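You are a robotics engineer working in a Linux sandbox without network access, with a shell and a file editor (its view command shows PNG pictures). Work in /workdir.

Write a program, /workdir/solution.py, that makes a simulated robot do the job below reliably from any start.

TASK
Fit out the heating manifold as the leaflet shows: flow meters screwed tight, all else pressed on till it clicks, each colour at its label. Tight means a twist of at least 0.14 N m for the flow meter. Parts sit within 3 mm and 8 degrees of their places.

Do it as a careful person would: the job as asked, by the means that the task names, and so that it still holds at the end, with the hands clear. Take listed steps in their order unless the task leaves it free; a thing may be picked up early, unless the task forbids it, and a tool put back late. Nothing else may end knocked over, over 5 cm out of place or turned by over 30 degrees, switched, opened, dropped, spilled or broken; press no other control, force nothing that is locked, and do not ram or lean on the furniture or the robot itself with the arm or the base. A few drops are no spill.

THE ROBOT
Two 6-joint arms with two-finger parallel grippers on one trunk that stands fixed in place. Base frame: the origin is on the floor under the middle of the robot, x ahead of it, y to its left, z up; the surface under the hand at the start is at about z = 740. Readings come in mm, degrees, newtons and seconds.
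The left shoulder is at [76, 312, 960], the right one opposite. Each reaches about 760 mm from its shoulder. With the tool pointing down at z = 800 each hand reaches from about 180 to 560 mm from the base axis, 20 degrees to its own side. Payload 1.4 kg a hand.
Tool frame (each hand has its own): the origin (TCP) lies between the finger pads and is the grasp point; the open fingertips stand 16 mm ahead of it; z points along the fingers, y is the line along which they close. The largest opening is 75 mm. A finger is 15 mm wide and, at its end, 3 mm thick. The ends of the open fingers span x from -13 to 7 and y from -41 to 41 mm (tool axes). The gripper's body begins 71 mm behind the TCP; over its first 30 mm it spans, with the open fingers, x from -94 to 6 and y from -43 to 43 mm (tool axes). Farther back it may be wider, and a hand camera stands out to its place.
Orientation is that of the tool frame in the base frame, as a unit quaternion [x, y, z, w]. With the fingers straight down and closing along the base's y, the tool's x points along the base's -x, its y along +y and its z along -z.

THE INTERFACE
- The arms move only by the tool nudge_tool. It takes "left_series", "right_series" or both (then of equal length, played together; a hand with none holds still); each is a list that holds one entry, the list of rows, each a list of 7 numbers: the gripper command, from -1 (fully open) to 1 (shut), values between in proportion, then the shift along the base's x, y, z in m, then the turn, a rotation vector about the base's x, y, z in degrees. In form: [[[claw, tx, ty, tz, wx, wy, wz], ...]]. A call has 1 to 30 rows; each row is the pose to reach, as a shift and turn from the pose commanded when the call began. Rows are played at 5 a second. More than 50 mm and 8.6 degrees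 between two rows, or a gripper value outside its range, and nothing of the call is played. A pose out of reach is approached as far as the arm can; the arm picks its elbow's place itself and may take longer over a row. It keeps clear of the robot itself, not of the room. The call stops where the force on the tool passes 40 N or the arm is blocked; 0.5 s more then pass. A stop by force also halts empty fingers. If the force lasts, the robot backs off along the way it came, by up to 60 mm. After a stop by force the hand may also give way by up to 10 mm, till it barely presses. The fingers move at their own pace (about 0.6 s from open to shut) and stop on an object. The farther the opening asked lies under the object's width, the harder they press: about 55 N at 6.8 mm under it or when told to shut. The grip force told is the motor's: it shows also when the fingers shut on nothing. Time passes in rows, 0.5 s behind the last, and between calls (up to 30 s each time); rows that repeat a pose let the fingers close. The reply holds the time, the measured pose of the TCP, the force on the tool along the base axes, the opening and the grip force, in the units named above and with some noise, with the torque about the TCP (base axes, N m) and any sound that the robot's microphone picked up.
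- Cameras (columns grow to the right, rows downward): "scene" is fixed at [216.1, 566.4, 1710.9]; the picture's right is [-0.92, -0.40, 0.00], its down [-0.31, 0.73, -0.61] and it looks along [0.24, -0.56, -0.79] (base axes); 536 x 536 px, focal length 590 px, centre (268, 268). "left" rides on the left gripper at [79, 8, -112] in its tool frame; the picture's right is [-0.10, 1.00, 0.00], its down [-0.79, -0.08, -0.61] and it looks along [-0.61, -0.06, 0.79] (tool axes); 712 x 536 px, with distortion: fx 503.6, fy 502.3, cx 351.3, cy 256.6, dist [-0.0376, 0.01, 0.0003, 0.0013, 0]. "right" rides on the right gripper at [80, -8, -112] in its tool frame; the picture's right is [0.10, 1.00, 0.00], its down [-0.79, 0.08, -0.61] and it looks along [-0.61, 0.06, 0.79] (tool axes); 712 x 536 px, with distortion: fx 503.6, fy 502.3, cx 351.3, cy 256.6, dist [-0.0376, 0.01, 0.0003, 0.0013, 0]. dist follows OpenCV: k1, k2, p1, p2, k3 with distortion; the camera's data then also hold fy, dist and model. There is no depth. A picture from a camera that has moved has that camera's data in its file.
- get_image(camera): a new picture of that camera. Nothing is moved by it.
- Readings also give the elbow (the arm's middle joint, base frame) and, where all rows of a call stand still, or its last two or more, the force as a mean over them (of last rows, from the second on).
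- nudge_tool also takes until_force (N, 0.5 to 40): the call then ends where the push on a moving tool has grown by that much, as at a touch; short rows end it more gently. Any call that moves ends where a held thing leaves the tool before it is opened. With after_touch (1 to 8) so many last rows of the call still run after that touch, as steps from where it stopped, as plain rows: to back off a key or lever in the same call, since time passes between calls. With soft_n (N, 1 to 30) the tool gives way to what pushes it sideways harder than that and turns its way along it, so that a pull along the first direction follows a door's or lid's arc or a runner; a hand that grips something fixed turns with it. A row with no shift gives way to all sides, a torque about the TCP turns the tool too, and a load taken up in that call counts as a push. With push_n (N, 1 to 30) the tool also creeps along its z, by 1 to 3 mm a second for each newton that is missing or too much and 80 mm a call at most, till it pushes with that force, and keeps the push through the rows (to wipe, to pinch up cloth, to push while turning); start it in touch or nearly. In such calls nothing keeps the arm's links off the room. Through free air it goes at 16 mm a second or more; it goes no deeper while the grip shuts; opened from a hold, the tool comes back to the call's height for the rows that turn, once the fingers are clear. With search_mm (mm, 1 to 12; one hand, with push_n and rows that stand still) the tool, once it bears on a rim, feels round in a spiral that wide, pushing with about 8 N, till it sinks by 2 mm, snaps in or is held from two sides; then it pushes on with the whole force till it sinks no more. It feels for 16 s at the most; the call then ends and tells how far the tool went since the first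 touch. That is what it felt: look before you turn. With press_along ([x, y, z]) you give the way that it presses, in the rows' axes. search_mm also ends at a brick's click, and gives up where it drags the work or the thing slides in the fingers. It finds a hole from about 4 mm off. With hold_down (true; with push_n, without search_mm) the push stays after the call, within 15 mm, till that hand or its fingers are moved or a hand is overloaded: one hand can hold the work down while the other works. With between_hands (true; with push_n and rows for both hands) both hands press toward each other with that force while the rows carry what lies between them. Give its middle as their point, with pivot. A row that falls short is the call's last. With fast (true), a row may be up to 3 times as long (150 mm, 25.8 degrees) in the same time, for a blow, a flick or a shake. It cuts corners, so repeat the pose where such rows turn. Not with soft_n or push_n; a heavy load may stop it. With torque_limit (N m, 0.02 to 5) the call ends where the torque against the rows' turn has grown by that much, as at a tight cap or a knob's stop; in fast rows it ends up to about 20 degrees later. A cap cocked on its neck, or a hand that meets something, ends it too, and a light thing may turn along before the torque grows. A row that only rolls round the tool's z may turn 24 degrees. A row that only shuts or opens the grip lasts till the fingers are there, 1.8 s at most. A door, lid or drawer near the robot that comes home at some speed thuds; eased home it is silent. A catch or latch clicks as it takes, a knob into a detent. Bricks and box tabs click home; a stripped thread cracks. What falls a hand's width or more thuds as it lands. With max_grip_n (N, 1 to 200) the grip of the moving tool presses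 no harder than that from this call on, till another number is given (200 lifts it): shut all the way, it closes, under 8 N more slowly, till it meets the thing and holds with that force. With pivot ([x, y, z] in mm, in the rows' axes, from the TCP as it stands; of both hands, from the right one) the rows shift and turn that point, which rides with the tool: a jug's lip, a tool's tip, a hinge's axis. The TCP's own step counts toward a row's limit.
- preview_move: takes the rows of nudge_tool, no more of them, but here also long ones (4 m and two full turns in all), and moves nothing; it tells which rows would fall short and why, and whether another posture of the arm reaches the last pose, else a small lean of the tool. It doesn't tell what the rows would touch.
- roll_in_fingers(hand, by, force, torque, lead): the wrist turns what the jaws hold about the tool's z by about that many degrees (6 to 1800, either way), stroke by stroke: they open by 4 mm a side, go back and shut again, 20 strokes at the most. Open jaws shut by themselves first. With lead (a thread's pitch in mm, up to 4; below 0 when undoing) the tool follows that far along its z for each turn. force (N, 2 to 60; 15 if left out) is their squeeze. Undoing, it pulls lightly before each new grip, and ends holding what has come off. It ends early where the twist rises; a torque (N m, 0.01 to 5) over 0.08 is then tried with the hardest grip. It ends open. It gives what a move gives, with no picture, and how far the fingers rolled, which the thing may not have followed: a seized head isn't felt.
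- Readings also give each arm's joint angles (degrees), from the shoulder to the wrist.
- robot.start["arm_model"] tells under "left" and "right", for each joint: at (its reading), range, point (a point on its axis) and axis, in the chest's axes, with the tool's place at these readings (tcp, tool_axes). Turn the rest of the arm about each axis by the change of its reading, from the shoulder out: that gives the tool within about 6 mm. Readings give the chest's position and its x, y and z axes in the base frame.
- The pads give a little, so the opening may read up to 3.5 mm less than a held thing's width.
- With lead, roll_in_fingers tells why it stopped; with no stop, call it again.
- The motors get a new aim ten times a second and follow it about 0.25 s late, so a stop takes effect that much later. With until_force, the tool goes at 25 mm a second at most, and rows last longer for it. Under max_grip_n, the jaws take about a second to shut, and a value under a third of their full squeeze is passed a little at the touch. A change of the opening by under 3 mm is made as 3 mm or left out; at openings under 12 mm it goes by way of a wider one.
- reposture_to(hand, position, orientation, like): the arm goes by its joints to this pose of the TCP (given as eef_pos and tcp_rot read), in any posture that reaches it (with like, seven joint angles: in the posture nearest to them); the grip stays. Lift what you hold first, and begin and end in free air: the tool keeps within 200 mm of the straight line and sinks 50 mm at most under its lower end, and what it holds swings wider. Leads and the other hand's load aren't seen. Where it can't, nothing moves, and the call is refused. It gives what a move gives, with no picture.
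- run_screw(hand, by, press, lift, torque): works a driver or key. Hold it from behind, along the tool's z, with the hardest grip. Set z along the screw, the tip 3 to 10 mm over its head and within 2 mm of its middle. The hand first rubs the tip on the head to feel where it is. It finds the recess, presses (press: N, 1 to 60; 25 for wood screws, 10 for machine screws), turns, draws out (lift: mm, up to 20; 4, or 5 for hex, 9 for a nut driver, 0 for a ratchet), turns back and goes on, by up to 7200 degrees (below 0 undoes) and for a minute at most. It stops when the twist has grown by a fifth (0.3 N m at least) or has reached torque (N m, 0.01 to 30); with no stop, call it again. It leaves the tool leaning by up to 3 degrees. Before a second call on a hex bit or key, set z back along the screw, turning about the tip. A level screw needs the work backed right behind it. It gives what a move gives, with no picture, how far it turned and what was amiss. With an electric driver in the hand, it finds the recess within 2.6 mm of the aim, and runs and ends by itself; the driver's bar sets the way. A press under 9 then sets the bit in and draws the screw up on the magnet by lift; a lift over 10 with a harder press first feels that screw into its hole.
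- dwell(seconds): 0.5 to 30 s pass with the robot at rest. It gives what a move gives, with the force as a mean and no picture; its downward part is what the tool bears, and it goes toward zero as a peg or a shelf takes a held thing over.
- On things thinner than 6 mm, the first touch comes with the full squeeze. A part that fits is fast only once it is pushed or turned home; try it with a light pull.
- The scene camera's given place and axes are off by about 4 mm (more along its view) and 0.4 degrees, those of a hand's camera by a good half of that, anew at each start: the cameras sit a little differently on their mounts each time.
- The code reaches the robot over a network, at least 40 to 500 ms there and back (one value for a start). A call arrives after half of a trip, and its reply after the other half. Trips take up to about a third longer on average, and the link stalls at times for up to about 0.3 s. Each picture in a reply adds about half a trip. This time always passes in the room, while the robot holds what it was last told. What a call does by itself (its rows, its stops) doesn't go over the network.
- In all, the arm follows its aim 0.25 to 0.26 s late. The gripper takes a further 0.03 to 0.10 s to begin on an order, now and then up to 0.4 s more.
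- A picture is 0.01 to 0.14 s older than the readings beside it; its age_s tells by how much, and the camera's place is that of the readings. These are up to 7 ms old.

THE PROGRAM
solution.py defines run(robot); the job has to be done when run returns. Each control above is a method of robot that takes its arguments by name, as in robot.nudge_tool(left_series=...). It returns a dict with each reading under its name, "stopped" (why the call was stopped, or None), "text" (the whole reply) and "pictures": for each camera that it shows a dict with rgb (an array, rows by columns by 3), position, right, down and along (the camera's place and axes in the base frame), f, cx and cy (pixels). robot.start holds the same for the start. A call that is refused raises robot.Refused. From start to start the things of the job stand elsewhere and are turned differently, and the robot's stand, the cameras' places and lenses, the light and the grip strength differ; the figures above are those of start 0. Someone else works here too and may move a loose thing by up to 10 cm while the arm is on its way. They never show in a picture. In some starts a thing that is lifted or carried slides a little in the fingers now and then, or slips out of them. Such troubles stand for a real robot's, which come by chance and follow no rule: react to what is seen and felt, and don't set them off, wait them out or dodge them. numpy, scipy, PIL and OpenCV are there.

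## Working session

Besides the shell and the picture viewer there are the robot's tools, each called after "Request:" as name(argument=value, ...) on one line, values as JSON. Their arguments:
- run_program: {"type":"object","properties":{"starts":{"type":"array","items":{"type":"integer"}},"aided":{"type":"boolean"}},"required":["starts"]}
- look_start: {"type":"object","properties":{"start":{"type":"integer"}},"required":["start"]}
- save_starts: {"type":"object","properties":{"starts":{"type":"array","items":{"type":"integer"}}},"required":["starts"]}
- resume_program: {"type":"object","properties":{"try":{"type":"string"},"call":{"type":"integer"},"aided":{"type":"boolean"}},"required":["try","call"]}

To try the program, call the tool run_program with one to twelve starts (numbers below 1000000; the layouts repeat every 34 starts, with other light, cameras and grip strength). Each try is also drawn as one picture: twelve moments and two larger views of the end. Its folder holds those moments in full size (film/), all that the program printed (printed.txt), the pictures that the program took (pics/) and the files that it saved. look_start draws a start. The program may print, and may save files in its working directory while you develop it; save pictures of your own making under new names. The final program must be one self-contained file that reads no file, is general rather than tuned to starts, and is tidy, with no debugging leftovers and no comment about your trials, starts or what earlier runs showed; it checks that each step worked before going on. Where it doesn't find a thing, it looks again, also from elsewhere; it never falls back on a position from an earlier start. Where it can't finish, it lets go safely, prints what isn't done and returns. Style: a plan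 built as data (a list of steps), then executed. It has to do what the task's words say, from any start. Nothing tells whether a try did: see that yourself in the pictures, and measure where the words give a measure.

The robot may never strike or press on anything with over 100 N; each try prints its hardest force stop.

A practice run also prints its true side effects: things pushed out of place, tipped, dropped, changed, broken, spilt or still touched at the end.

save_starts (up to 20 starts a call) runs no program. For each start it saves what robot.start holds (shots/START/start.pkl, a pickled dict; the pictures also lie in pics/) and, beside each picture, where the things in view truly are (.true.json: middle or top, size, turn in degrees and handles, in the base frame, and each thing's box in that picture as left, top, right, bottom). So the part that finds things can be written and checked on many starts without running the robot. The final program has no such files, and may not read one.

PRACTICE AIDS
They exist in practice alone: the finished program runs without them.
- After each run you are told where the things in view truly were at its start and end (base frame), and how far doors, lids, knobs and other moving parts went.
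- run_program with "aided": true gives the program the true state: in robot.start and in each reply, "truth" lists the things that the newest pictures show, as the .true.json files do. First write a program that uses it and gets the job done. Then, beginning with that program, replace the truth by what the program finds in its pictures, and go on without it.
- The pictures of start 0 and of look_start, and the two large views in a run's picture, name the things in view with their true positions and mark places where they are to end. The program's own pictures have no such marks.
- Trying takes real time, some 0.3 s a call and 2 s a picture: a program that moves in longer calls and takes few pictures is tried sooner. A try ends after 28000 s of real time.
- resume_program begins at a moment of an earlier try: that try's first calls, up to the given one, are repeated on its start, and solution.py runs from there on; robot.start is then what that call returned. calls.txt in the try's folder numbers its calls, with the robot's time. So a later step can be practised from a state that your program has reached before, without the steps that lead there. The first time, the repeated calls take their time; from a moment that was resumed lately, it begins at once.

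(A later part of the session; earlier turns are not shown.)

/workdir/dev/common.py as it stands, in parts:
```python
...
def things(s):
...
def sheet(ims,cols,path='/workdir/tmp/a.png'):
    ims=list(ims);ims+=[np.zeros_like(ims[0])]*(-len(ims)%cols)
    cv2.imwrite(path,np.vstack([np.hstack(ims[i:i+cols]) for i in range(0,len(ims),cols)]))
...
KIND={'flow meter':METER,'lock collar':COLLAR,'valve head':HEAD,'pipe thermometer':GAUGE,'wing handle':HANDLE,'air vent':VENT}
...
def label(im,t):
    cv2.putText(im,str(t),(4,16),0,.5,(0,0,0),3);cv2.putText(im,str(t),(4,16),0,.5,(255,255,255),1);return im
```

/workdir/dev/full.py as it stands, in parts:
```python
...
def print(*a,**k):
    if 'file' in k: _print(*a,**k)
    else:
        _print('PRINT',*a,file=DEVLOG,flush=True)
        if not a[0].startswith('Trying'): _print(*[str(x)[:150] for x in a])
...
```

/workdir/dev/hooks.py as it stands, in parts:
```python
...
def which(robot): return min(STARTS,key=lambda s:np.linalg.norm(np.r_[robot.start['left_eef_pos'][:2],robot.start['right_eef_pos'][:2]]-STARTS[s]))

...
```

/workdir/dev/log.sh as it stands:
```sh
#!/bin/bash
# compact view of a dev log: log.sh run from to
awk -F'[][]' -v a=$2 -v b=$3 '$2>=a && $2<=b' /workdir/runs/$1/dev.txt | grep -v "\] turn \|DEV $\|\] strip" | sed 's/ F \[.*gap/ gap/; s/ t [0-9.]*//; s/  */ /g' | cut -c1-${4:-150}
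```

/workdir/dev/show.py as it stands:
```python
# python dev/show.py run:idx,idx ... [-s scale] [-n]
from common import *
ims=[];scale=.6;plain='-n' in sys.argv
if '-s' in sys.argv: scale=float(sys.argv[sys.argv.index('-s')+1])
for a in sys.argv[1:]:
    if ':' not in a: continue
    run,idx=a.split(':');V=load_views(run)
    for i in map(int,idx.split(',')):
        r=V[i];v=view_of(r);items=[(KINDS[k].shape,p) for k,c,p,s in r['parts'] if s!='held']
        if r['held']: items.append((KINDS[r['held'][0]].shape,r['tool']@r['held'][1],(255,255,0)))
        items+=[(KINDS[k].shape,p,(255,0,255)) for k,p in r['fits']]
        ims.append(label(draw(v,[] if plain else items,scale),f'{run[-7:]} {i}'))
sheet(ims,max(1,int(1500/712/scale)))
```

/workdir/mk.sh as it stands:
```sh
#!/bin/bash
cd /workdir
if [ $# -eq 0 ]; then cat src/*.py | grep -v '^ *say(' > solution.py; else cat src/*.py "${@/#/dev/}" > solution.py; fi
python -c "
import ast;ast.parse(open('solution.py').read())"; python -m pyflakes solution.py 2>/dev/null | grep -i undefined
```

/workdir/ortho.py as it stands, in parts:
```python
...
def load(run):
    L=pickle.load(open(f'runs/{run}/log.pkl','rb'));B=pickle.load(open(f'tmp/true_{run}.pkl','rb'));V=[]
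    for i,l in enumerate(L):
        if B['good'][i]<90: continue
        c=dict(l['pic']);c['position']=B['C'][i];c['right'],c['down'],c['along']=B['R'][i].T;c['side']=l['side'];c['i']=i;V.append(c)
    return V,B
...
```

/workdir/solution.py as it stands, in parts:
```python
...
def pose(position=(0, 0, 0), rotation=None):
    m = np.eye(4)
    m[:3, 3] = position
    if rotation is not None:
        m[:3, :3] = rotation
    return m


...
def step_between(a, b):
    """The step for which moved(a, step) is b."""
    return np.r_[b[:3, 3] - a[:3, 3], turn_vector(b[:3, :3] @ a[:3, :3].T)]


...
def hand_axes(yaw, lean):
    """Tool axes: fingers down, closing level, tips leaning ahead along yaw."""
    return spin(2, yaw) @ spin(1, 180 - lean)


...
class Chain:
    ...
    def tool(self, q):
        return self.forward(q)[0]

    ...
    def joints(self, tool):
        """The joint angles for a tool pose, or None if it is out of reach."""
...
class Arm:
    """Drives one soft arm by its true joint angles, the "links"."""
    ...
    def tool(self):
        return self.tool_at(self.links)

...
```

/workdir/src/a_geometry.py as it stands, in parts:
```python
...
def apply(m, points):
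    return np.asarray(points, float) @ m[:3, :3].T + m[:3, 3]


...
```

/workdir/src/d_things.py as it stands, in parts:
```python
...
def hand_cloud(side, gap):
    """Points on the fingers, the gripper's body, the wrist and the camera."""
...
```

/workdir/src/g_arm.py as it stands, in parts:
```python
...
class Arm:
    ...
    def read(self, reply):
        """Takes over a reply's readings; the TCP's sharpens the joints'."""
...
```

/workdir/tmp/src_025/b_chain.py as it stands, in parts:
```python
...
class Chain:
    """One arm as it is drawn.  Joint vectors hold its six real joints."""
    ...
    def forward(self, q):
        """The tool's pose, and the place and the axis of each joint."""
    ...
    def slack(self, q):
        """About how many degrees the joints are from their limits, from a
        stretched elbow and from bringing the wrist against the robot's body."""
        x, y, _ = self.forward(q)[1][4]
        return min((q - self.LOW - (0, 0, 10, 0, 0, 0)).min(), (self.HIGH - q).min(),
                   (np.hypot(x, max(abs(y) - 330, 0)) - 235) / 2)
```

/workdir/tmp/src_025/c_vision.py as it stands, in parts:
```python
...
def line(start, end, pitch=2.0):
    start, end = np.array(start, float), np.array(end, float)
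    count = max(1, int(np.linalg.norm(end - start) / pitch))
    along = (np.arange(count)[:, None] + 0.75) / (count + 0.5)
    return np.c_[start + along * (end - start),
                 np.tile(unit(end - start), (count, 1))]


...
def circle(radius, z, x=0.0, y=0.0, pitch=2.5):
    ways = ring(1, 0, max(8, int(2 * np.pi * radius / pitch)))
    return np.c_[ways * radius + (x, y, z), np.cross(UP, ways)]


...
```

```bash
cd /workdir/dev && ./log.sh 028_start0 232 330 190 | grep -v "view .* manifold"; echo; ./log.sh 028_start1 214 345 190 | grep -v "view .* manifold"
```

```text
[235] over [-0.1 1.2 1.9 -0.1 -0.1 0.1] gap 32.5 grip 54.9
[236] landed [ -0.3 -1.1 -11.6 -0.7 1.0 -0.1] gap 32.5 grip 54.7
[237] slid [-0.4 1.8 2.0 -0.1 0.0 0.1] gap 32.5 grip 55.1
[238] >> heard: snap
[238] pushed 25 [-0.9 1.5 0.5 -0.0 0.1 0.1] gap 32.5 grip 55.4 None
[241] DONE press on the lock collar at circuit 1
[241] CARRY press on the orange valve head at circuit 4 orange valve head [ -21.0 -305.0 742.0] t0 r g42/38 lean 30 -8>15 w -7.6 to [ 50.0 -82.5] t0
[244] pick 45 orange valve head [-0.6 -0.8 0.1 0.0 0.0 0.0] 1.03 
[246] pick 46 orange valve head [ 0.7 0.9 -0.5 0.0 0.0 0.0] 1.24 
[249] at [-1.6 1.1 -1.2 -0.0 0.3 -0.0] gap 55.3 grip 0.2
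[250] shut [-2.6 1.0 -1.0 0.0 0.3 -0.1] gap 40.9 grip 54.5
[252] held 47 [ 0.9 0.0 -0.5 -0.4 0.4 -0.0] 0.79 196 tilt 1.2 
[254] >> stopped in row 5 (right hand): the held thing left the tool; the commanded pose is now the measured one
[255] TROUBLE press on the orange valve head at circuit 4 the right arm was stopped: stopped in row 5 (right hand): the held thing left the tool; the commanded pose is now the measured one
[265] CARRY press on the orange valve head at circuit 4 orange valve head [ -66.0 -288.0 763.0] t90 r g42/38 lean -38 2>-22 w -14.6 to [-225.0 70.0] t0
[268] pick 51 orange valve head [-0.7 -0.9 -0.5 -0.0 -0.0 -0.7] 0.77 
[270] pick 52 orange valve head [ 0.8 -0.9 -1.3 -0.0 0.6 -0.9] 1.0 
[273] at [ 0.3 0.2 0.2 -0.0 -0.4 0.4] gap 56.0 grip 0.0
[274] shut [ 0.2 0.3 0.3 -0.1 -0.3 0.4] gap 40.9 grip 55.4
[276] held 53 [-0.1 0.5 0.5 0.0 -0.5 0.3] 0.78 64 tilt 89.45 
[278] >> heard: thud / stopped in row 11 (right hand): the held thing left the tool; the commanded pose is now the measured one
[279] TROUBLE press on the orange valve head at circuit 4 the right arm was stopped: stopped in row 11 (right hand): the held thing left the tool; the commanded pose is now the measured one
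[289] CARRY press on the orange valve head at circuit 4 orange valve head [-188.0 -198.0 763.0] t90 r g42/26 lean -98 116>45 w -9.7 to [-166.6 88.4] t90
[293] pick 57 orange valve head [0.1 0.7 0.6 2.2 1.1 0.6] 1.04 
[295] pick 58 orange valve head [ 0.6 -0.4 0.1 -0.0 0.0 -0.0] 1.02 
[299] at [-0.7 0.7 0.4 -0.3 -0.3 0.2] gap 55.6 grip 0.1
[300] shut [-0.6 0.6 0.7 -0.3 -0.4 0.2] gap 41.3 grip 55.2
[302] held 59 [-0.1 -1.2 -1.8 0.0 0.7 -1.4] 0.74 167 tilt 90.31 
[306] held 60 [ 0.4 0.3 -0.4 0.0 0.2 0.1] 0.76 168 tilt 90.11 
[308] down [ 0.5 0.1 1.6 0.1 -0.0 0.1] gap 41.3 grip 55.0
[311] CARRY press on the orange valve head at circuit 4 orange valve head [-166.0 88.0 761.0] t90 r g42/38 lean -38 45>-22 w -14.1 to [-225.0 70.0] t0
[314] pick 61 orange valve head [-3.1 2.2 2.0 -0.0 -0.0 0.6] 1.1 
[316] pick 62 orange valve head [ 0.5 0.0 -0.1 0.0 0.0 0.1] 1.06 
[320] at [-0.7 -1.5 -1.2 -0.4 0.3 0.0] gap 55.3 grip 0.0
[321] shut [-0.5 -2.0 -1.0 -0.4 0.2 -0.1] gap 40.9 grip 54.6
[323] held 63 [ 0.8 0.2 -0.6 0.0 -0.3 0.5] 0.62 64 tilt 89.26 
[327] held 64 [-0.5 -0.0 1.8 -0.6 0.1 0.0] 0.9 64 tilt 0.89 
[329] down [ 1.8 0.6 3.9 0.5 -0.1 -0.6] gap 40.9 grip 54.5

[215] >> heard: thud
[216] TROUBLE DROPPED lock collar [ -19.0 -225.0 862.0]
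[216] TROUBLE press on the lock collar at circuit 1 dropped
[223] CARRY press on the lock collar at circuit 1 lock collar [ 107.0 -255.0 739.0] t0 r g33/13 lean 34 -15>38 w -9.2 to [-50.0 82.5] t0
[226] pick 41 lock collar None None 
[226] TROUBLE press on the lock collar at circuit 1 the part is not where it was
[313] CARRY press on the lock collar at circuit 1 lock collar [-264.0 -211.0 741.0] t0 r g33/13 lean 22 7>38 w -8.2 to [-50.0 82.5] t0
[315] >> right hand out of reach, approached as far as the arm can: row 4 (row 4: the arm would meet the robot's body; short by 7.0 mm and 6.0 degrees)
[316] TROUBLE press on the lock collar at circuit 1 the right arm was stopped: out of reach
[316] CARRY press on the lock collar at circuit 1 lock collar [-264.0 -211.0 741.0] t0 r g33/13 lean 26 53>38 w -8.6 to [-50.0 82.5] t0
[318] >> right hand out of reach, approached as far as the arm can: row 2 (row 2: the arm would meet the robot's body; short by 4.0 mm and 6.0 degrees)
[319] TROUBLE press on the lock collar at circuit 1 the right arm was stopped: out of reach
[319] CARRY press on the lock collar at circuit 1 lock collar [-264.0 -211.0 741.0] t0 r g33/13 lean 22 -15>38 w -8.6 to [-50.0 82.5] t0
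[321] >> right hand out of reach, approached as far as the arm can: row 1 (row 1: the arm would meet the robot's body; short by 7.0 mm and 4.0 degrees)
[322] TROUBLE press on the lock collar at circuit 1 the right arm was stopped: out of reach
[322] CARRY press on the lock collar at circuit 1 lock collar [ 106.0 -253.0 739.0] t0 r g33/13 lean 34 -0>38 w -8.7 to [-50.0 82.5] t0
[325] pick 71 lock collar [ 0.7 -1.2 -0.3 0.0 0.0 0.0] 1.19 
[327] pick 72 lock collar [ 0.8 0.8 -0.0 0.0 0.0 0.0] 1.37 
[331] at [-1.6 0.4 -0.4 -0.1 0.1 0.1] gap 46.7 grip 0.1
[332] shut [-1.7 0.4 -0.4 -0.1 0.1 0.1] gap 33.0 grip 53.9
[334] held 73 [-0.7 -0.3 0.4 -0.4 0.4 -0.0] 0.82 77 tilt 0.72 
[337] held 74 [ 0.5 0.6 0.1 0.0 -0.1 -0.0] 0.8 78 tilt 0.33 
[339] held 75 [-1.0 -0.2 -1.8 -0.1 0.3 -0.0] 0.81 81 tilt 0.23 
[343] over [ 0.6 0.6 3.9 0.1 -0.2 -0.0] gap 33.0 grip 53.9
[344] landed [-0.7 -1.1 -8.0 -0.5 0.8 -0.1] gap 33.0 grip 54.8
[345] slid [ 0.1 1.2 3.8 0.0 0.1 -0.0] gap 33.0 grip 53.7
```

```bash
cd /workdir/dev && cat pl.py; python pl.py 028_start1 309 323 | cut -c1-250; grep -h "robot's body\|other arm\|itself" ../runs/02[4-8]*/dev.txt | cut -c1-200; cat ../src/b_chain.py; python show.py 028_start1:40,41,42,43 -s 0.7
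```

```text
from common import *
run,a,b=sys.argv[1],int(sys.argv[2]),int(sys.argv[3]);P=pickle.load(open(f'/workdir/runs/{run}/plays.pkl','rb'))
np.set_printoptions(precision=1)
for p in P:
    if a<=p['call']<=b:
        c=Chain(p['side']);T=c.tool(p['links']);print(p['call'],p['side'][0],p['who'][:6],len(p['aims']),'tool',T[:3,3]-(534.6,-77.3,0),'q-aim',p['q']-p['aims'][-1],'F',np.array(p['F']).round(),(p['stop'] or '')[:30])
311 r follow 6 tool [-274.3 -194.2  887.3] q-aim [ 0.5 -0.3 -0.9  1.0  0.6  0.6] F [-0.0  1.0  2.0] 
314 r follow 11 tool [-275.1 -201.0  870.5] q-aim [  0.5   0.5 -16.7  25.5   2.8  19.8] F [2.0 0.0 0.0] out of reach
317 r follow 20 tool [-274.6 -199.4  870.7] q-aim [ 13.2  -5.8 -12.1  17.1  22.2  75.2] F [-1.0  0.0 -0.0] out of reach
320 r follow 7 tool [-273.5 -198.8  870.5] q-aim [ -5.7  -0.7 -15.5  23.4  -9.2  -7.5] F [1.0 0.0 1.0] out of reach
323 r follow 23 tool [  81.5 -244.4  804.1] q-aim [ 0.1 -1.3 -0.5  0.9  0.1  0.5] F [0.0 0.0 1.0] 
[315]    >> right hand out of reach, approached as far as the arm can: row 4 (row 4: the arm would meet the robot's body; short by 7.0 mm and 6.0 degrees)
[318]    >> right hand out of reach, approached as far as the arm can: row 2 (row 2: the arm would meet the robot's body; short by 4.0 mm and 6.0 degrees)
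[321]    >> right hand out of reach, approached as far as the arm can: row 1 (row 1: the arm would meet the robot's body; short by 7.0 mm and 4.0 degrees)
[466]    >> right hand out of reach, approached as far as the arm can: row 21 (row 21: the arm would meet the robot's body; short by 5.0 mm and 0.0 degrees)


# -------------------------------------------------------------- kinematics

class Chain:
    """One arm as it is drawn.  Joint vectors hold its six real joints."""

    LOW = np.array([-148.0, -88, 14, -88, 2, -118])
    HIGH = np.array([173.0, 118, 175, 88, 178, 118])
    LINKS = np.array([(20, 0, 0), (0, 0, 264), (-60, 0, 245), (0, 0, 74),
                      (0, 0, 0), (44, 0, 166.3)])
    AXES = (2, 1, 1, 1, 0, 2)
    ZERO = np.array([0, 0, 0, 0, 90, 0])
    STIFFNESS = np.radians([80, 80, 80, 10, 10, 10])    # N m per degree

    def __init__(self, side):
        hand = 1 if side == "left" else -1
        self.root = np.array([60.0, 300 * hand, 960])
        self.sense = np.array([-hand, 1, 1, 1, -hand, -hand])

    def forward(self, q):
        """The tool's pose, and the place and the axis of each joint."""
        point, axes = self.root, np.eye(3)
        places, hinges = np.zeros((6, 3)), np.zeros((6, 3))
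        for j, angle in enumerate((q - self.ZERO) * self.sense):
            places[j], hinges[j] = point, axes[:, self.AXES[j]] * self.sense[j]
            axes = axes @ spin(self.AXES[j], angle)
            point = point + axes @ self.LINKS[j]
        return pose(point, axes), places, hinges

    def tool(self, q):
        return self.forward(q)[0]

    def jacobian(self, q, point=(0, 0, 0)):
        """The step of a point of the tool for one degree of each joint."""
        tool, places, hinges = self.forward(q)
        levers = apply(tool, point) - places
        return np.vstack([np.radians(np.cross(hinges, levers)).T, hinges.T])

    def joints(self, tool):
        """The joint angles for a tool pose, or None if it is out of reach."""
        x, y, z = tool[:3, 3] - tool[:3, :3] @ self.LINKS[5] - self.root
        bearing = np.degrees(np.arctan2(y, x))
        m = spin(2, -bearing) @ tool[:3, :3]
        pitch = np.arctan2(m[0, 2], m[2, 2]) % (2 * np.pi)
        upper, wrist = self.LINKS[1, 2], self.LINKS[3, 2]
        fore = np.linalg.norm(self.LINKS[2])
        out = np.hypot(x, y) - self.LINKS[0, 0] - wrist * np.sin(pitch)
        up = z - wrist * np.cos(pitch)
        cosine = (out**2 + up**2 - upper**2 - fore**2) / (2 * upper * fore)
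        if abs(cosine) > 1:
            return None
        bend = np.arccos(cosine)
        shoulder = np.arctan2(out, up) - np.arctan2(
            fore * np.sin(bend), upper + fore * cosine)
        elbow = bend + np.arctan2(-self.LINKS[2, 0], self.LINKS[2, 2])
        q = self.ZERO + self.sense * np.degrees([
            np.radians(bearing), shoulder, elbow, pitch - shoulder - elbow,
            -np.arcsin(np.clip(m[1, 2], -1, 1)), np.arctan2(m[1, 0], m[1, 1])])
        return q if (q >= self.LOW).all() and (q <= self.HIGH).all() else None

    def weight_torques(self, q):
        """What the arm's own weight asks of each joint, roughly."""
        tool, places, hinges = self.forward(q)
        masses = [(1.4, (places[1] + places[2]) / 2, 1),
                  (1.0, (places[2] + places[3]) / 2, 2), (0.45, places[3], 2),
                  (0.4, places[4], 3),
                  (0.8, places[4] + tool[:3, :3] @ (10, 0, 60), 5)]
        moments = sum(kg * (centre - places) * (np.arange(6) <= last)[:, None]
                      for kg, centre, last in masses)
        torques = (hinges * np.cross(moments, -0.00981 * UP)).sum(1)
        return torques * (1, 1, 1, 1, 2, 1)

    def slack(self, q):
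        """About how many degrees the joints are from their limits, from a
        stretched elbow and from bringing the wrist against the robot's body."""
        x, y, _ = self.forward(q)[1][4]
        return min((q - self.LOW - (0, 0, 10, 0, 0, 0)).min(), (self.HIGH - q).min(),
                   (np.hypot(x, max(abs(y) - 330, 0)) - 235) / 2)
```

View /workdir/tmp/a.png

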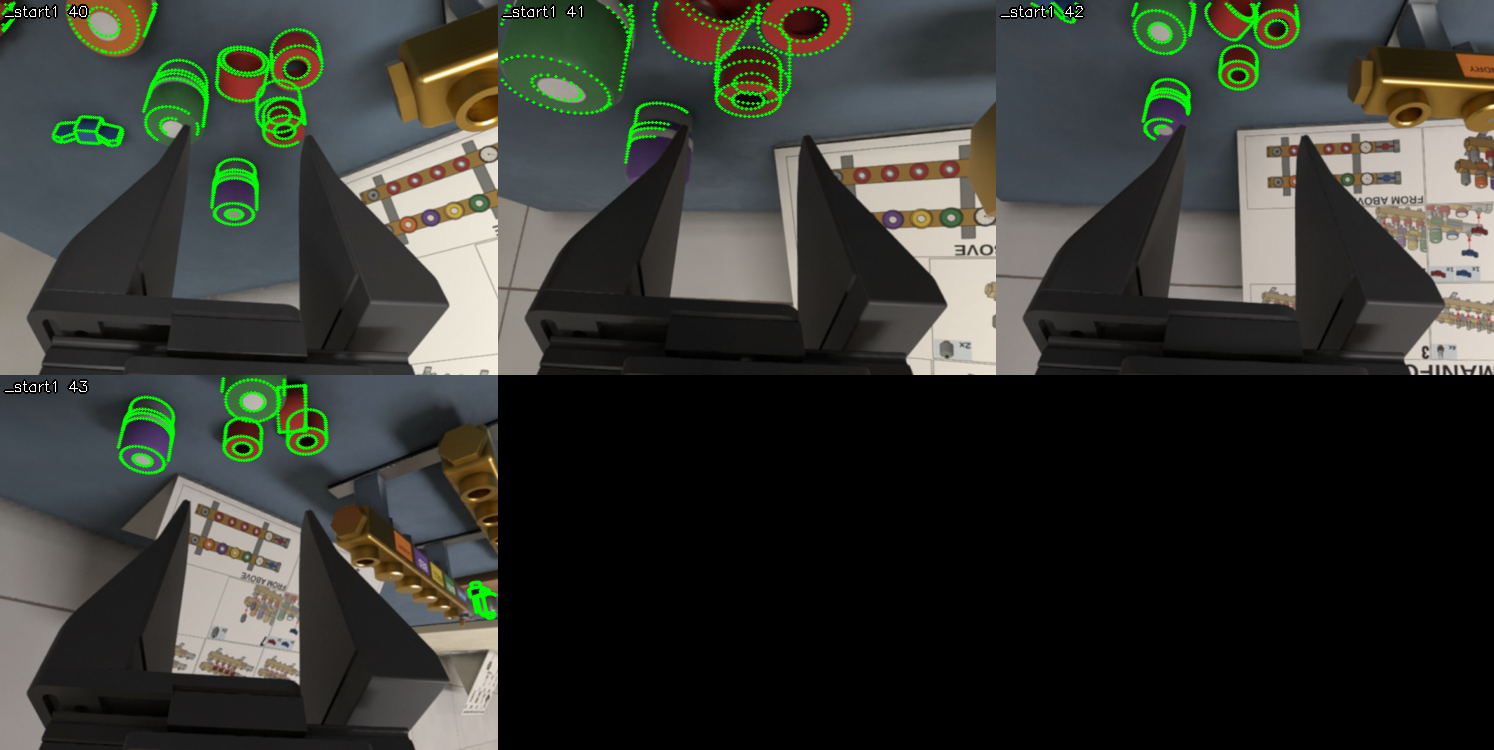

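```bash
cd /workdir/dev && cat > t30.py <<'E'
from common import *
np.set_printoptions(precision=0)
# body hits versus closest successful poses
rows=[]
for run in sorted(glob.glob('/workdir/runs/0[12]*')):
    f=run+'/plays.pkl'
    if not os.path.exists(f): continue
    log=open(run+'/dev.txt').read()
    import re
    hits={int(m) for m in re.findall(r"\[(\d+)\].*robot's body",log)}
    for p in pickle.load(open(f,'rb')):
        c=Chain(p['side']);hit=(p['call']+1) in hits
        for q in ([p['q']] if p['stop'] else list(p['aims'])):
            T,pl,h=c.forward(q);s=1 if p['side']=='left' else -1
            cl=apply(T,hand_cloud(p['side'],75));
            rows.append((hit,os.path.basename(run),p['call'],p['side'][0],q,pl[3]*(1,s,1),pl[4]*(1,s,1),T[:3,3]*(1,s,1),c.slack(q),cl[cl[:,0].argmin()]*(1,s,1)))
for r in rows:
    if r[0]: print('HIT',*r[1:8],round(r[8]),r[9])
ok=sorted([r for r in rows if not r[0]],key=lambda r:r[9][0]+max(0,r[9][1]-330)*2);seen=set()
for r in ok:
    if (r[1],r[2]) not in seen and len(seen)<22: seen.add((r[1],r[2]));print('ok ',*r[1:8],round(r[8]),r[9])
E
timeout 550 python t30.py
```

```text
HIT 022_start35 136 r [ 59.  -1. 144.   7. 123.  36.] [ 169.  119. 1065.] [ 189.   87. 1001.] [272.  82. 850.] -23 [111. 109. 868.]
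HIT 028_start1 314 r [  3. -13. 141.  44.  91.  11.] [ 251.  289. 1114.] [ 262.  288. 1041.] [244. 285. 870.] 13 [118. 291. 978.]
HIT 028_start1 317 r [  3. -13. 141.  43.  90.  10.] [ 251.  291. 1114.] [ 262.  291. 1041.] [244. 283. 870.] 14 [119. 293. 977.]
HIT 028_start1 320 r [  3. -13. 141.  43.  90.  10.] [ 250.  290. 1114.] [ 262.  290. 1041.] [245. 283. 870.] 13 [119. 292. 976.]
HIT 028_start1 465 r [ 50.   3. 154. -23.  94.  -1.] [ 180.  158. 1024.] [215. 117. 973.] [283.  56. 828.] -10 [167. 127. 986.]
ok  015_start1 562 r [ 20. -25. 131.  68. 100.  33.] [ 211.  244. 1190.] [ 218.  241. 1116.] [202. 252. 945.] -8 [  76.  236. 1050.]
ok  022_start40 36 r [ 13. -34. 134.  62.  91.   1.] [ 183.  272. 1194.] [ 204.  267. 1123.] [212. 267. 952.] -15 [  76.  291. 1040.]
ok  015_start1 490 r [ 20. -25. 131.  68.  99.  32.] [ 211.  244. 1190.] [ 218.  241. 1116.] [203. 251. 945.] -8 [  76.  236. 1051.]
ok  022_start46 36 r [ 11. -32. 134.  62.  88.   2.] [ 190.  274. 1190.] [ 209.  271. 1119.] [209. 264. 947.] -13 [  76.  287. 1040.]
ok  021_start3 36 r [ 13. -33. 134.  62.  91.   1.] [ 187.  272. 1192.] [ 207.  267. 1121.] [211. 267. 949.] -14 [  76.  289. 1040.]
ok  015_start3 36 r [ 13. -32. 134.  62.  91.   1.] [ 187.  271. 1192.] [ 207.  267. 1121.] [211. 267. 949.] -14 [  76.  289. 1040.]
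ok  014_start3 15 r [ 13. -32. 134.  62.  91.   1.] [ 187.  271. 1192.] [ 207.  267. 1121.] [211. 267. 949.] -14 [  76.  289. 1040.]
ok  015_start1 418 r [ 20. -25. 131.  68.  99.  32.] [ 211.  244. 1190.] [ 219.  241. 1116.] [203. 251. 945.] -8 [  76.  236. 1051.]
ok  013_start3 36 r [ 13. -33. 134.  62.  91.   1.] [ 187.  272. 1193.] [ 207.  267. 1122.] [211. 267. 950.] -14 [  76.  289. 1040.]
ok  015_start1 202 r [ 20. -25. 131.  68. 100.  33.] [ 211.  244. 1190.] [ 219.  241. 1116.] [203. 251. 945.] -8 [  76.  236. 1051.]
ok  022_start45 36 r [ 11. -31. 134.  63.  88.   3.] [ 193.  275. 1191.] [ 211.  272. 1119.] [208. 265. 947.] -12 [  76.  285. 1042.]
ok  015_start1 130 r [ 20. -25. 131.  68. 100.  33.] [ 211.  244. 1190.] [ 219.  241. 1117.] [203. 251. 946.] -8 [  77.  236. 1051.]
ok  015_start1 346 r [ 20. -25. 131.  68. 100.  32.] [ 211.  244. 1190.] [ 219.  241. 1117.] [203. 252. 946.] -8 [  77.  236. 1051.]
ok  020_start3 36 r [ 13. -32. 134.  62.  91.   2.] [ 187.  272. 1192.] [ 207.  267. 1121.] [211. 267. 949.] -14 [  77.  289. 1040.]
ok  015_start1 274 r [ 20. -25. 131.  68.  99.  33.] [ 211.  244. 1190.] [ 219.  241. 1116.] [204. 251. 945.] -8 [  77.  236. 1051.]
ok  015_start2 36 r [ 13. -31. 134.  63.  92.   2.] [ 193.  270. 1191.] [ 211.  266. 1119.] [211. 269. 947.] -12 [  78.  287. 1041.]
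ok  020_start2 36 r [ 13. -31. 134.  63.  92.   2.] [ 193.  270. 1191.] [ 211.  266. 1119.] [212. 269. 947.] -12 [  79.  287. 1041.]
ok  013_start2 36 r [ 13. -31. 134.  63.  92.   2.] [ 193.  270. 1191.] [ 211.  266. 1120.] [212. 269. 948.] -12 [  79.  287. 1042.]
ok  021_start2 36 r [ 13. -31. 134.  62.  92.   2.] [ 193.  270. 1190.] [ 211.  266. 1118.] [212. 269. 946.] -12 [  79.  287. 1040.]
ok  020_start0 36 r [ 10. -28. 133.  64.  89.   3.] [ 204.  273. 1190.] [ 219.  271. 1117.] [209. 268. 946.] -8 [  81.  284. 1047.]
ok  014_start0 15 r [ 10. -28. 133.  64.  89.   3.] [ 204.  273. 1190.] [ 219.  271. 1117.] [209. 268. 946.] -8 [  81.  284. 1047.]
ok  013_start0 36 r [ 10. -28. 133.  64.  89.   3.] [ 204.  273. 1189.] [ 219.  271. 1117.] [210. 268. 945.] -8 [  82.  284. 1046.]
```

```bash
cd /workdir && grep -l preview_move -r dev *.py runs/*/solution.py | head; grep -h -i "preview" runs/00*/calls.txt | head -3 | cut -c1-400; cd dev; python -c "
from common import *
L=[]
for s in range(34):
    for t in things(s):
        if t['name'] in KIND and t['centre'][0]<310: L.append((round(t['centre'][0]),round(t['centre'][1]),s,t['name'][:6]))
print(sorted(L))
"
```

```text
runs/004_start0/solution.py
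runs/023_start35/solution.py
21 20.1 s preview_move
[(292, -206, 1, 'lock c'), (299, -261, 30, 'lock c'), (302, -303, 5, 'valve '), (303, -271, 16, 'lock c'), (305, -258, 6, 'valve '), (307, -333, 32, 'valve ')]
```

```bash
cd /workdir && grep -n -A6 -B3 preview_move runs/023_start35/solution.py | head -50; cat > dev/exp15.py <<'E'

def run(robot):
    a=Arm(robot,'right');c=a.chain;rng=np.random.default_rng(which(robot));out=[];start=c.tool(a.q)
    while len(out)<1500:
        p=np.array([rng.uniform(170,350),-rng.uniform(-120,520),rng.uniform(750,1000)])
        b=np.degrees(np.arctan2(p[1]+300,p[0]-60));T=pose(p,hand_axes(b+rng.uniform(-80,80),rng.uniform(-20,66)));q=c.joints(T)
        if q is None: continue
        s=step_between(start,T)
        try: t=robot.preview_move(right_series=[[[-1,*(s[:3]/1000),*s[3:]]]])['text']
        except robot.Refused as e: t='REFUSED '+str(e)
        out.append((q,t))
    pickle.dump(out,open('prev.pkl','wb'))
E
./mk.sh hooks.py exp15.py
```

```text
2025-            q=arm.chain.joints(pose(p,hand_axes(b+rng.uniform(-80,80),rng.uniform(-30,66))))
2026-            if q is not None: break
2027-        start=arm.chain.tool(arm.q);rows=[[0,*(st[:3]/1000),*st[3:]] for st in (step_between(start,arm.chain.tool(x)) for x in np.linspace(arm.q,q,7)[1:])]
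2028:        try: t=robot.r.preview_move(**{arm.side+'_series':[rows]})['text']
2029-        except robot.Refused as e: t='REF '+str(e)
2030-        out.append((arm.side,arm.q,q,t))
2031-    pickle.dump(out,open('prev.pkl','wb'))
2032-run=guarded(main)
```

Request:
run_program(starts=[0,1])

```text
start 0: the program ran to its end; ended at 267 s after 1500 calls; force stops 0; side effects: none; picture: runs/029_start0/film.png
truly, at the start (base frame, mm): flow meter middle [422.0, 259.0, 777.0], turned -80.0 degrees; flow meter middle [483.0, 270.0, 777.0], turned -80.0 degrees; flow meter middle [544.0, 280.0, 777.0], turned -80.0 degrees; flow meter middle [606.0, 291.0, 777.0], turned -80.0 degrees; lock collar middle [400.0, -180.0, 750.0], turned -90.0 degrees; lock collar middle [424.0, -331.0, 750.0], turned -72.0 degrees; lock collar middle [683.0, -230.0, 750.0], turned -86.0 degrees; lock collar middle [538.0, -306.0, 750.0], turned -100.0 degrees; valve head middle [583.0, -385.0, 766.0], turned -91.0 degrees; valve head middle [334.0, -349.0, 766.0], turned -51.0 degrees; valve head middle [752.0, -348.0, 766.0], turned -75.0 degrees; valve head middle [515.0, -382.0, 766.0], turned -92.0 degrees; pipe thermometer middle [412.0, 319.0, 759.0], turned -80.0 degrees; pipe thermometer middle [473.0, 329.0, 759.0], turned -80.0 degrees; wing handle middle [464.0, -430.0, 752.0], turned -82.0 degrees; wing handle middle [513.0, -481.0, 752.0], turned -79.0 degrees
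truly, at the end (base frame, mm): flow meter middle [422.0, 259.0, 777.0], turned -80.0 degrees; flow meter middle [483.0, 270.0, 777.0], turned -80.0 degrees; flow meter middle [544.0, 280.0, 777.0], turned -80.0 degrees; flow meter middle [606.0, 291.0, 777.0], turned -80.0 degrees; lock collar middle [400.0, -180.0, 750.0], turned -90.0 degrees; lock collar middle [424.0, -331.0, 750.0], turned -72.0 degrees; lock collar middle [683.0, -230.0, 750.0], turned -86.0 degrees; lock collar middle [538.0, -306.0, 750.0], turned -100.0 degrees; valve head middle [583.0, -385.0, 766.0], turned -91.0 degrees; valve head middle [334.0, -349.0, 766.0], turned -51.0 degrees; valve head middle [752.0, -348.0, 766.0], turned -75.0 degrees; valve head middle [515.0, -382.0, 766.0], turned -92.0 degrees; pipe thermometer middle [412.0, 319.0, 759.0], turned -80.0 degrees; pipe thermometer middle [473.0, 329.0, 759.0], turned -80.0 degrees; wing handle middle [464.0, -430.0, 752.0], turned -82.0 degrees; wing handle middle [513.0, -481.0, 752.0], turned -79.0 degrees

start 1: the program ran to its end; ended at 465 s after 1500 calls; force stops 0; side effects: none; picture: runs/029_start1/film.png
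truly, at the start (base frame, mm): flow meter middle [393.0, 236.0, 777.0], turned -85.0 degrees; flow meter middle [455.0, 242.0, 777.0], turned -85.0 degrees; flow meter middle [516.0, 248.0, 777.0], turned -85.0 degrees; flow meter middle [578.0, 253.0, 777.0], turned -85.0 degrees; lock collar middle [292.0, -206.0, 750.0], turned -122.0 degrees; lock collar middle [500.0, -304.0, 750.0], turned -64.0 degrees; lock collar middle [586.0, -301.0, 750.0], turned -104.0 degrees; lock collar middle [641.0, -330.0, 750.0], turned -93.0 degrees; valve head middle [574.0, -386.0, 766.0], turned -78.0 degrees; valve head middle [378.0, -403.0, 766.0], turned -102.0 degrees; valve head middle [688.0, -400.0, 766.0], turned -60.0 degrees; valve head middle [496.0, -374.0, 766.0], turned -66.0 degrees; pipe thermometer middle [387.0, 296.0, 759.0], turned -85.0 degrees; pipe thermometer middle [449.0, 302.0, 759.0], turned -85.0 degrees; wing handle middle [471.0, -465.0, 752.0], turned -79.0 degrees; wing handle middle [574.0, -483.0, 752.0], turned -123.0 degrees
truly, at the end (base frame, mm): flow meter middle [393.0, 236.0, 777.0], turned -85.0 degrees; flow meter middle [455.0, 242.0, 777.0], turned -85.0 degrees; flow meter middle [516.0, 248.0, 777.0], turned -85.0 degrees; flow meter middle [578.0, 253.0, 777.0], turned -85.0 degrees; lock collar middle [292.0, -206.0, 750.0], turned -122.0 degrees; lock collar middle [500.0, -304.0, 750.0], turned -64.0 degrees; lock collar middle [586.0, -301.0, 750.0], turned -104.0 degrees; lock collar middle [641.0, -330.0, 750.0], turned -93.0 degrees; valve head middle [574.0, -386.0, 766.0], turned -78.0 degrees; valve head middle [378.0, -403.0, 766.0], turned -102.0 degrees; valve head middle [688.0, -400.0, 766.0], turned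 -60.0 degrees; valve head middle [496.0, -374.0, 766.0], turned -66.0 degrees; pipe thermometer middle [387.0, 296.0, 759.0], turned -85.0 degrees; pipe thermometer middle [449.0, 302.0, 759.0], turned -85.0 degrees; wing handle middle [471.0, -465.0, 752.0], turned -79.0 degrees; wing handle middle [574.0, -483.0, 752.0], turned -123.0 degrees
```

```bash
cd /workdir/dev && ls ../runs/029_start0 ../runs/023_start35 && cat > t31.py <<'E'
from common import *
import re,collections
D=[d for s in (0,1) for d in pickle.load(open(f'/workdir/runs/029_start{s}/prev.pkl','rb'))]
C=collections.Counter(re.sub(r'-?[\d.]+','#',t)[:170] for q,t in D)
for k,n in C.most_common(10): print(n,repr(k))
E
python t31.py
```

```text
../runs/023_start35:
calls.txt
dev.txt
film
film.png
pics
plays.pkl
prev.pkl
printed.txt
solution.py
views.pkl

../runs/029_start0:
calls.txt
dev.txt
film
film.png
pics
prev.pkl
printed.txt
solution.py
2440 'every row is in reach'
325 "right hand would fall short: row # (row #: the arm would meet the robot's body; short by # mm and # degrees; no clear posture reaches the last pose from here; it does wit"
178 "right hand would fall short: row # (row #: the arm would meet the robot's body; short by # mm and # degrees; no clear posture reaches the last pose from here)"
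57 "right hand would fall short: row # (row #: the arm would meet the robot's body; short by # mm and # degrees; another posture of the arm reaches the last pose)"
```

```bash
cd /workdir/dev && cat > t31.py <<'E'
from common import *
import re,collections
D=[d for s in (0,1) for d in pickle.load(open(f'/workdir/runs/029_start{s}/prev.pkl','rb'))]
c=Chain('right');R=[]
for q,t in D:
    T,pl,h=c.forward(q);m=re.search(r'short by ([\d.]+) mm',t)
    R.append(np.r_[float(m.group(1)) if m else -1,apply(T,(87.5,-9,-123))*(1,-1,1),pl[4]*(1,-1,1),apply(T,(-44,0,-90))*(1,-1,1),T[:3,3]*(1,-1,1),c.slack(q),q])
R=np.array(R);np.save('/workdir/tmp/prev.npy',R)
hit=R[:,0]>=0
def plot(cols,name):
    ims=[]
    for a,b in ((0,1),(0,2)):
        im=np.full((500,500,3),255,np.uint8)
        for r,hh in zip(R,hit):
            p=r[cols:cols+3];v=(p[1]+150)*.7 if b==1 else (p[2]-700)*.9
            cv2.circle(im,(int(p[0]*1.1+30),int(500-v)),2,(0,0,255) if hh else (0,160,0),-1)
        for x in range(0,400,100): cv2.line(im,(int(x*1.1+30),0),(int(x*1.1+30),500),(0,0,0))
        for v in (range(-100,600,100) if b==1 else range(700,1300,100)):
            y=int(500-((v+150)*.7 if b==1 else (v-700)*.9));cv2.line(im,(0,y),(500,y),(200,200,200));label(im[max(y-16,0):],v) if 0<y<495 else 0
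        ims.append(im)
    return ims
a,b,d=plot(1,'cam'),plot(4,'wrist'),plot(7,'body')
sheet([a[0],b[0],d[0],a[1],b[1],d[1]],3)
E
python t31.py
```

```text
(no output)
```

View /workdir/tmp/a.png

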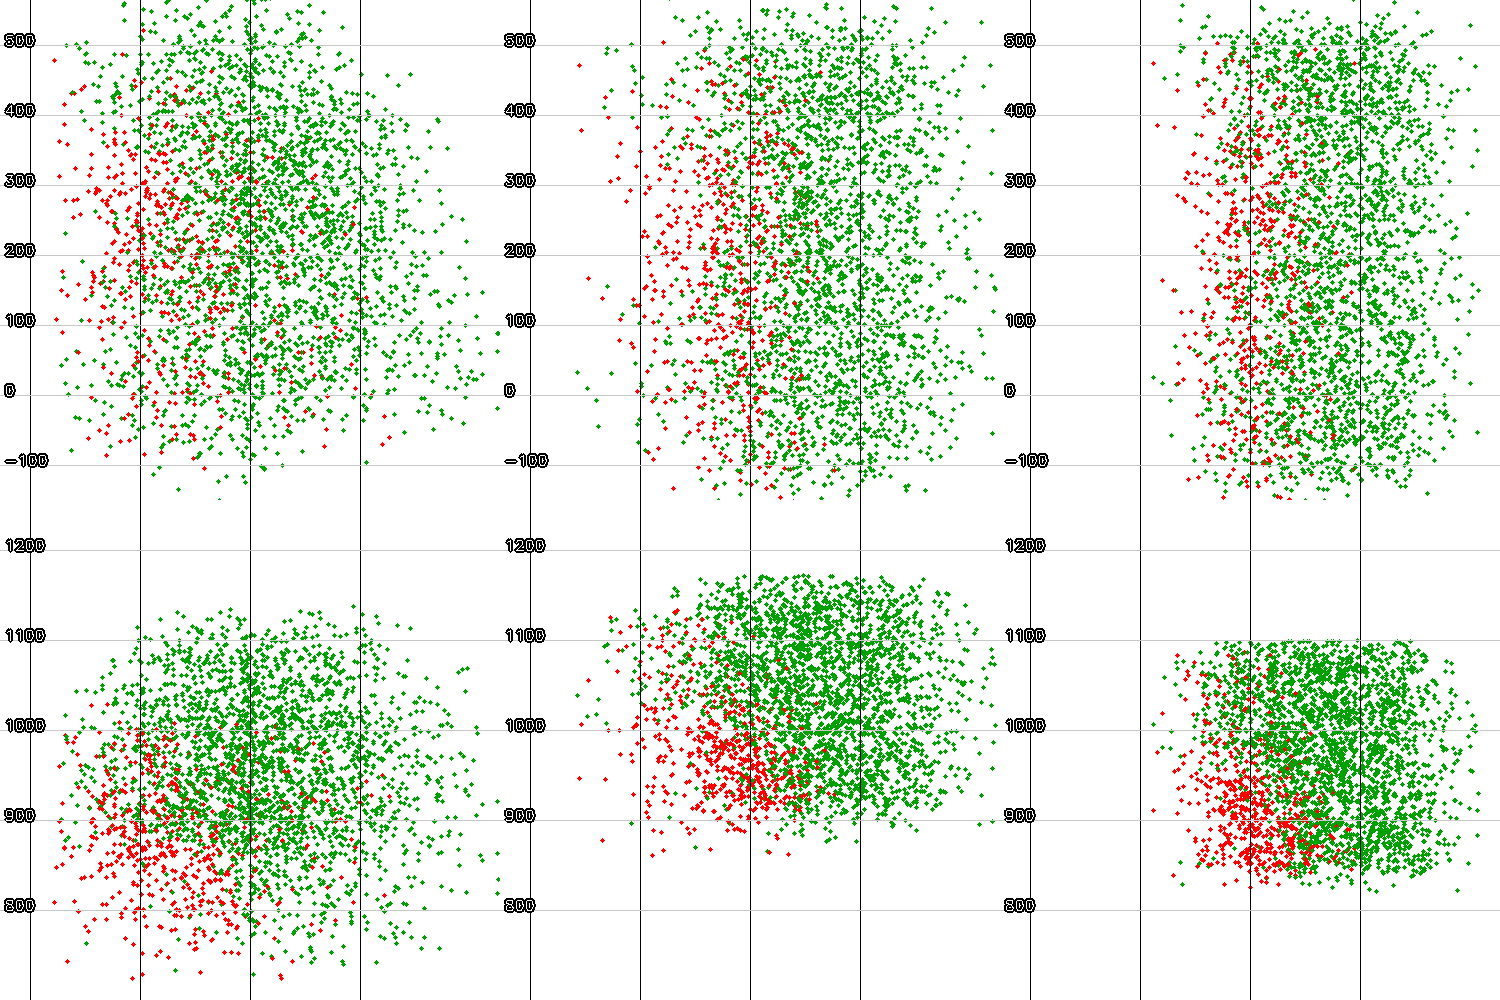

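```bash
cd /workdir/dev && cat > t32.py <<'E'
from common import *
R=np.load('/workdir/tmp/prev.npy');hit=R[:,0]>=0;Q=R[:,14:]
def plot(x,y,nx,ny):
    im=np.full((480,480,3),255,np.uint8);f=lambda v,a:int((v-a.min())/(a.max()-a.min())*460+10)
    for a,b,h in zip(x,y,hit): cv2.circle(im,(f(a,x),480-f(b,y)),2,(0,0,255) if h else (0,160,0),-1)
    return label(im,f'x {nx} {x.min():.0f}..{x.max():.0f}  y {ny} {y.min():.0f}..{y.max():.0f}')
cam=R[:,1:4];dc=np.sqrt((cam[:,0]-60)**2+(cam[:,1]-300)**2+np.maximum(cam[:,2]-960,0)**2)
sheet([plot(Q[:,2],Q[:,3],'q2','q3'),plot(Q[:,2],Q[:,0],'q2','q0'),plot(Q[:,2],Q[:,1],'q2','q1'),plot(Q[:,2],dc,'q2','dc'),plot(Q[:,2],cam[:,0],'q2','camx'),plot(Q[:,2],R[:,13],'q2','slack')],3)
E
python t32.py
```

```text
(no output)
```

View /workdir/tmp/a.png

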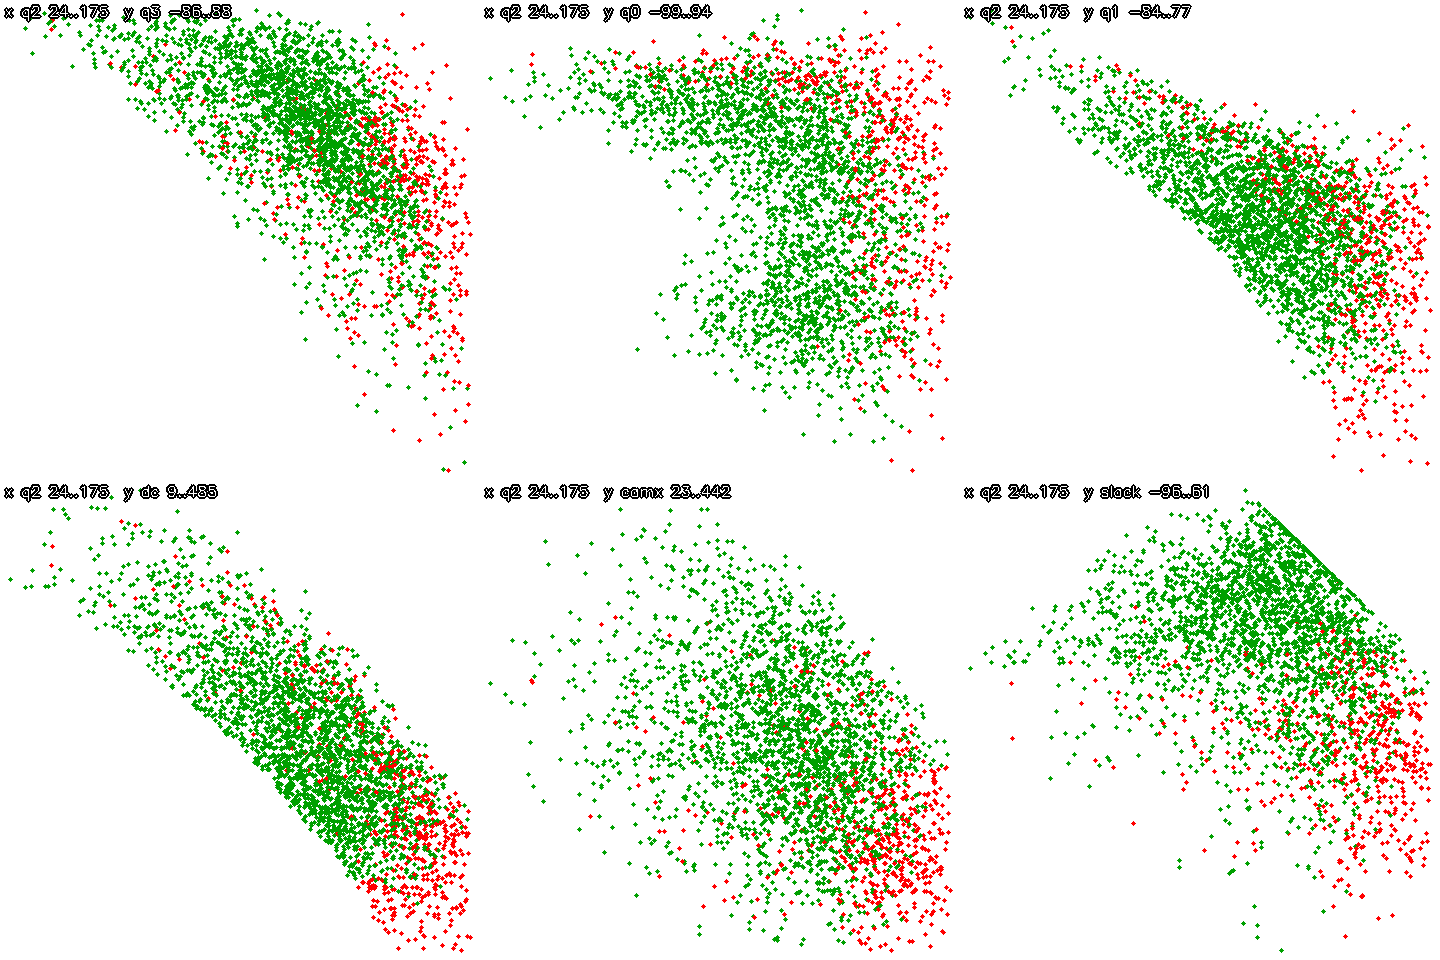

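```bash
cd /workdir/dev && cat > t32.py <<'E'
from common import *
R=np.load('/workdir/tmp/prev.npy');hit=R[:,0]>=0;Q=R[:,14:];c=Chain('right')
P={}
for q in Q:
    T,pl,h=c.forward(q)
    for n,p in dict(cam=apply(T,(87.5,-9,-123)),w3=pl[3],w4=pl[4],body=apply(T,(-44,0,-90)),back=apply(T,(-80,0,-85)),tcp=T[:3,3],fore=(pl[2]+pl[3])/2,elbow=pl[2],upper=(pl[1]+pl[2])/2,mid=apply(T,(-44,0,-130)),stalk=apply(T,(40,-4,-120))).items(): P.setdefault(n,[]).append(p*(1,-1,1))
P={k:np.array(v) for k,v in P.items()}
F={}
for n,p in P.items():
    for x0 in (-60,0,30,60,80):
        for z0 in (850,900,960,1000,1050,1150,1400):
            for y0,y1 in ((0,0),(300,300),(-330,330),(-150,150),(-300,300)):
                F[n,x0,z0,y0,y1]=np.sqrt((p[:,0]-x0)**2+(p[:,1]-np.clip(p[:,1],y0,y1))**2+np.maximum(p[:,2]-z0,0)**2)
            F[n,x0,z0,'pt',0]=np.linalg.norm(p-(x0,300,z0),axis=1)
F['q2',]=-Q[:,2];F['q0',]=-Q[:,0]
left=np.ones(len(R),bool)
for _ in range(6):
    best=None
    for k,d in F.items():
        o=np.argsort(d[left]);g=np.cumsum(np.where(hit[left][o],1,-1.0));i=g.argmax()
        if best is None or g[i]>best[0]: best=g[i],k,d[left][o][i]
    g,k,t=best;sel=left&(F[k]<=t);print(k,round(t),'hits',(sel&hit).sum(),'ok',(sel&~hit).sum());left&=~sel
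print('left',(left&hit).sum())
E
python t32.py
```

```text
('mid', 30, 850, -330, 330) 218 hits 404 ok 57
('cam', 60, 960, 300, 300) 80 hits 70 ok 6
('body', 30, 850, 'pt', 0) 222 hits 8 ok 2
('tcp', 80, 850, -330, 330) 100 hits 5 ok 0
('w4', 60, 900, -330, 330) 164 hits 6 ok 2
('body', 80, 850, -330, 330) 156 hits 3 ok 0
left 64
```

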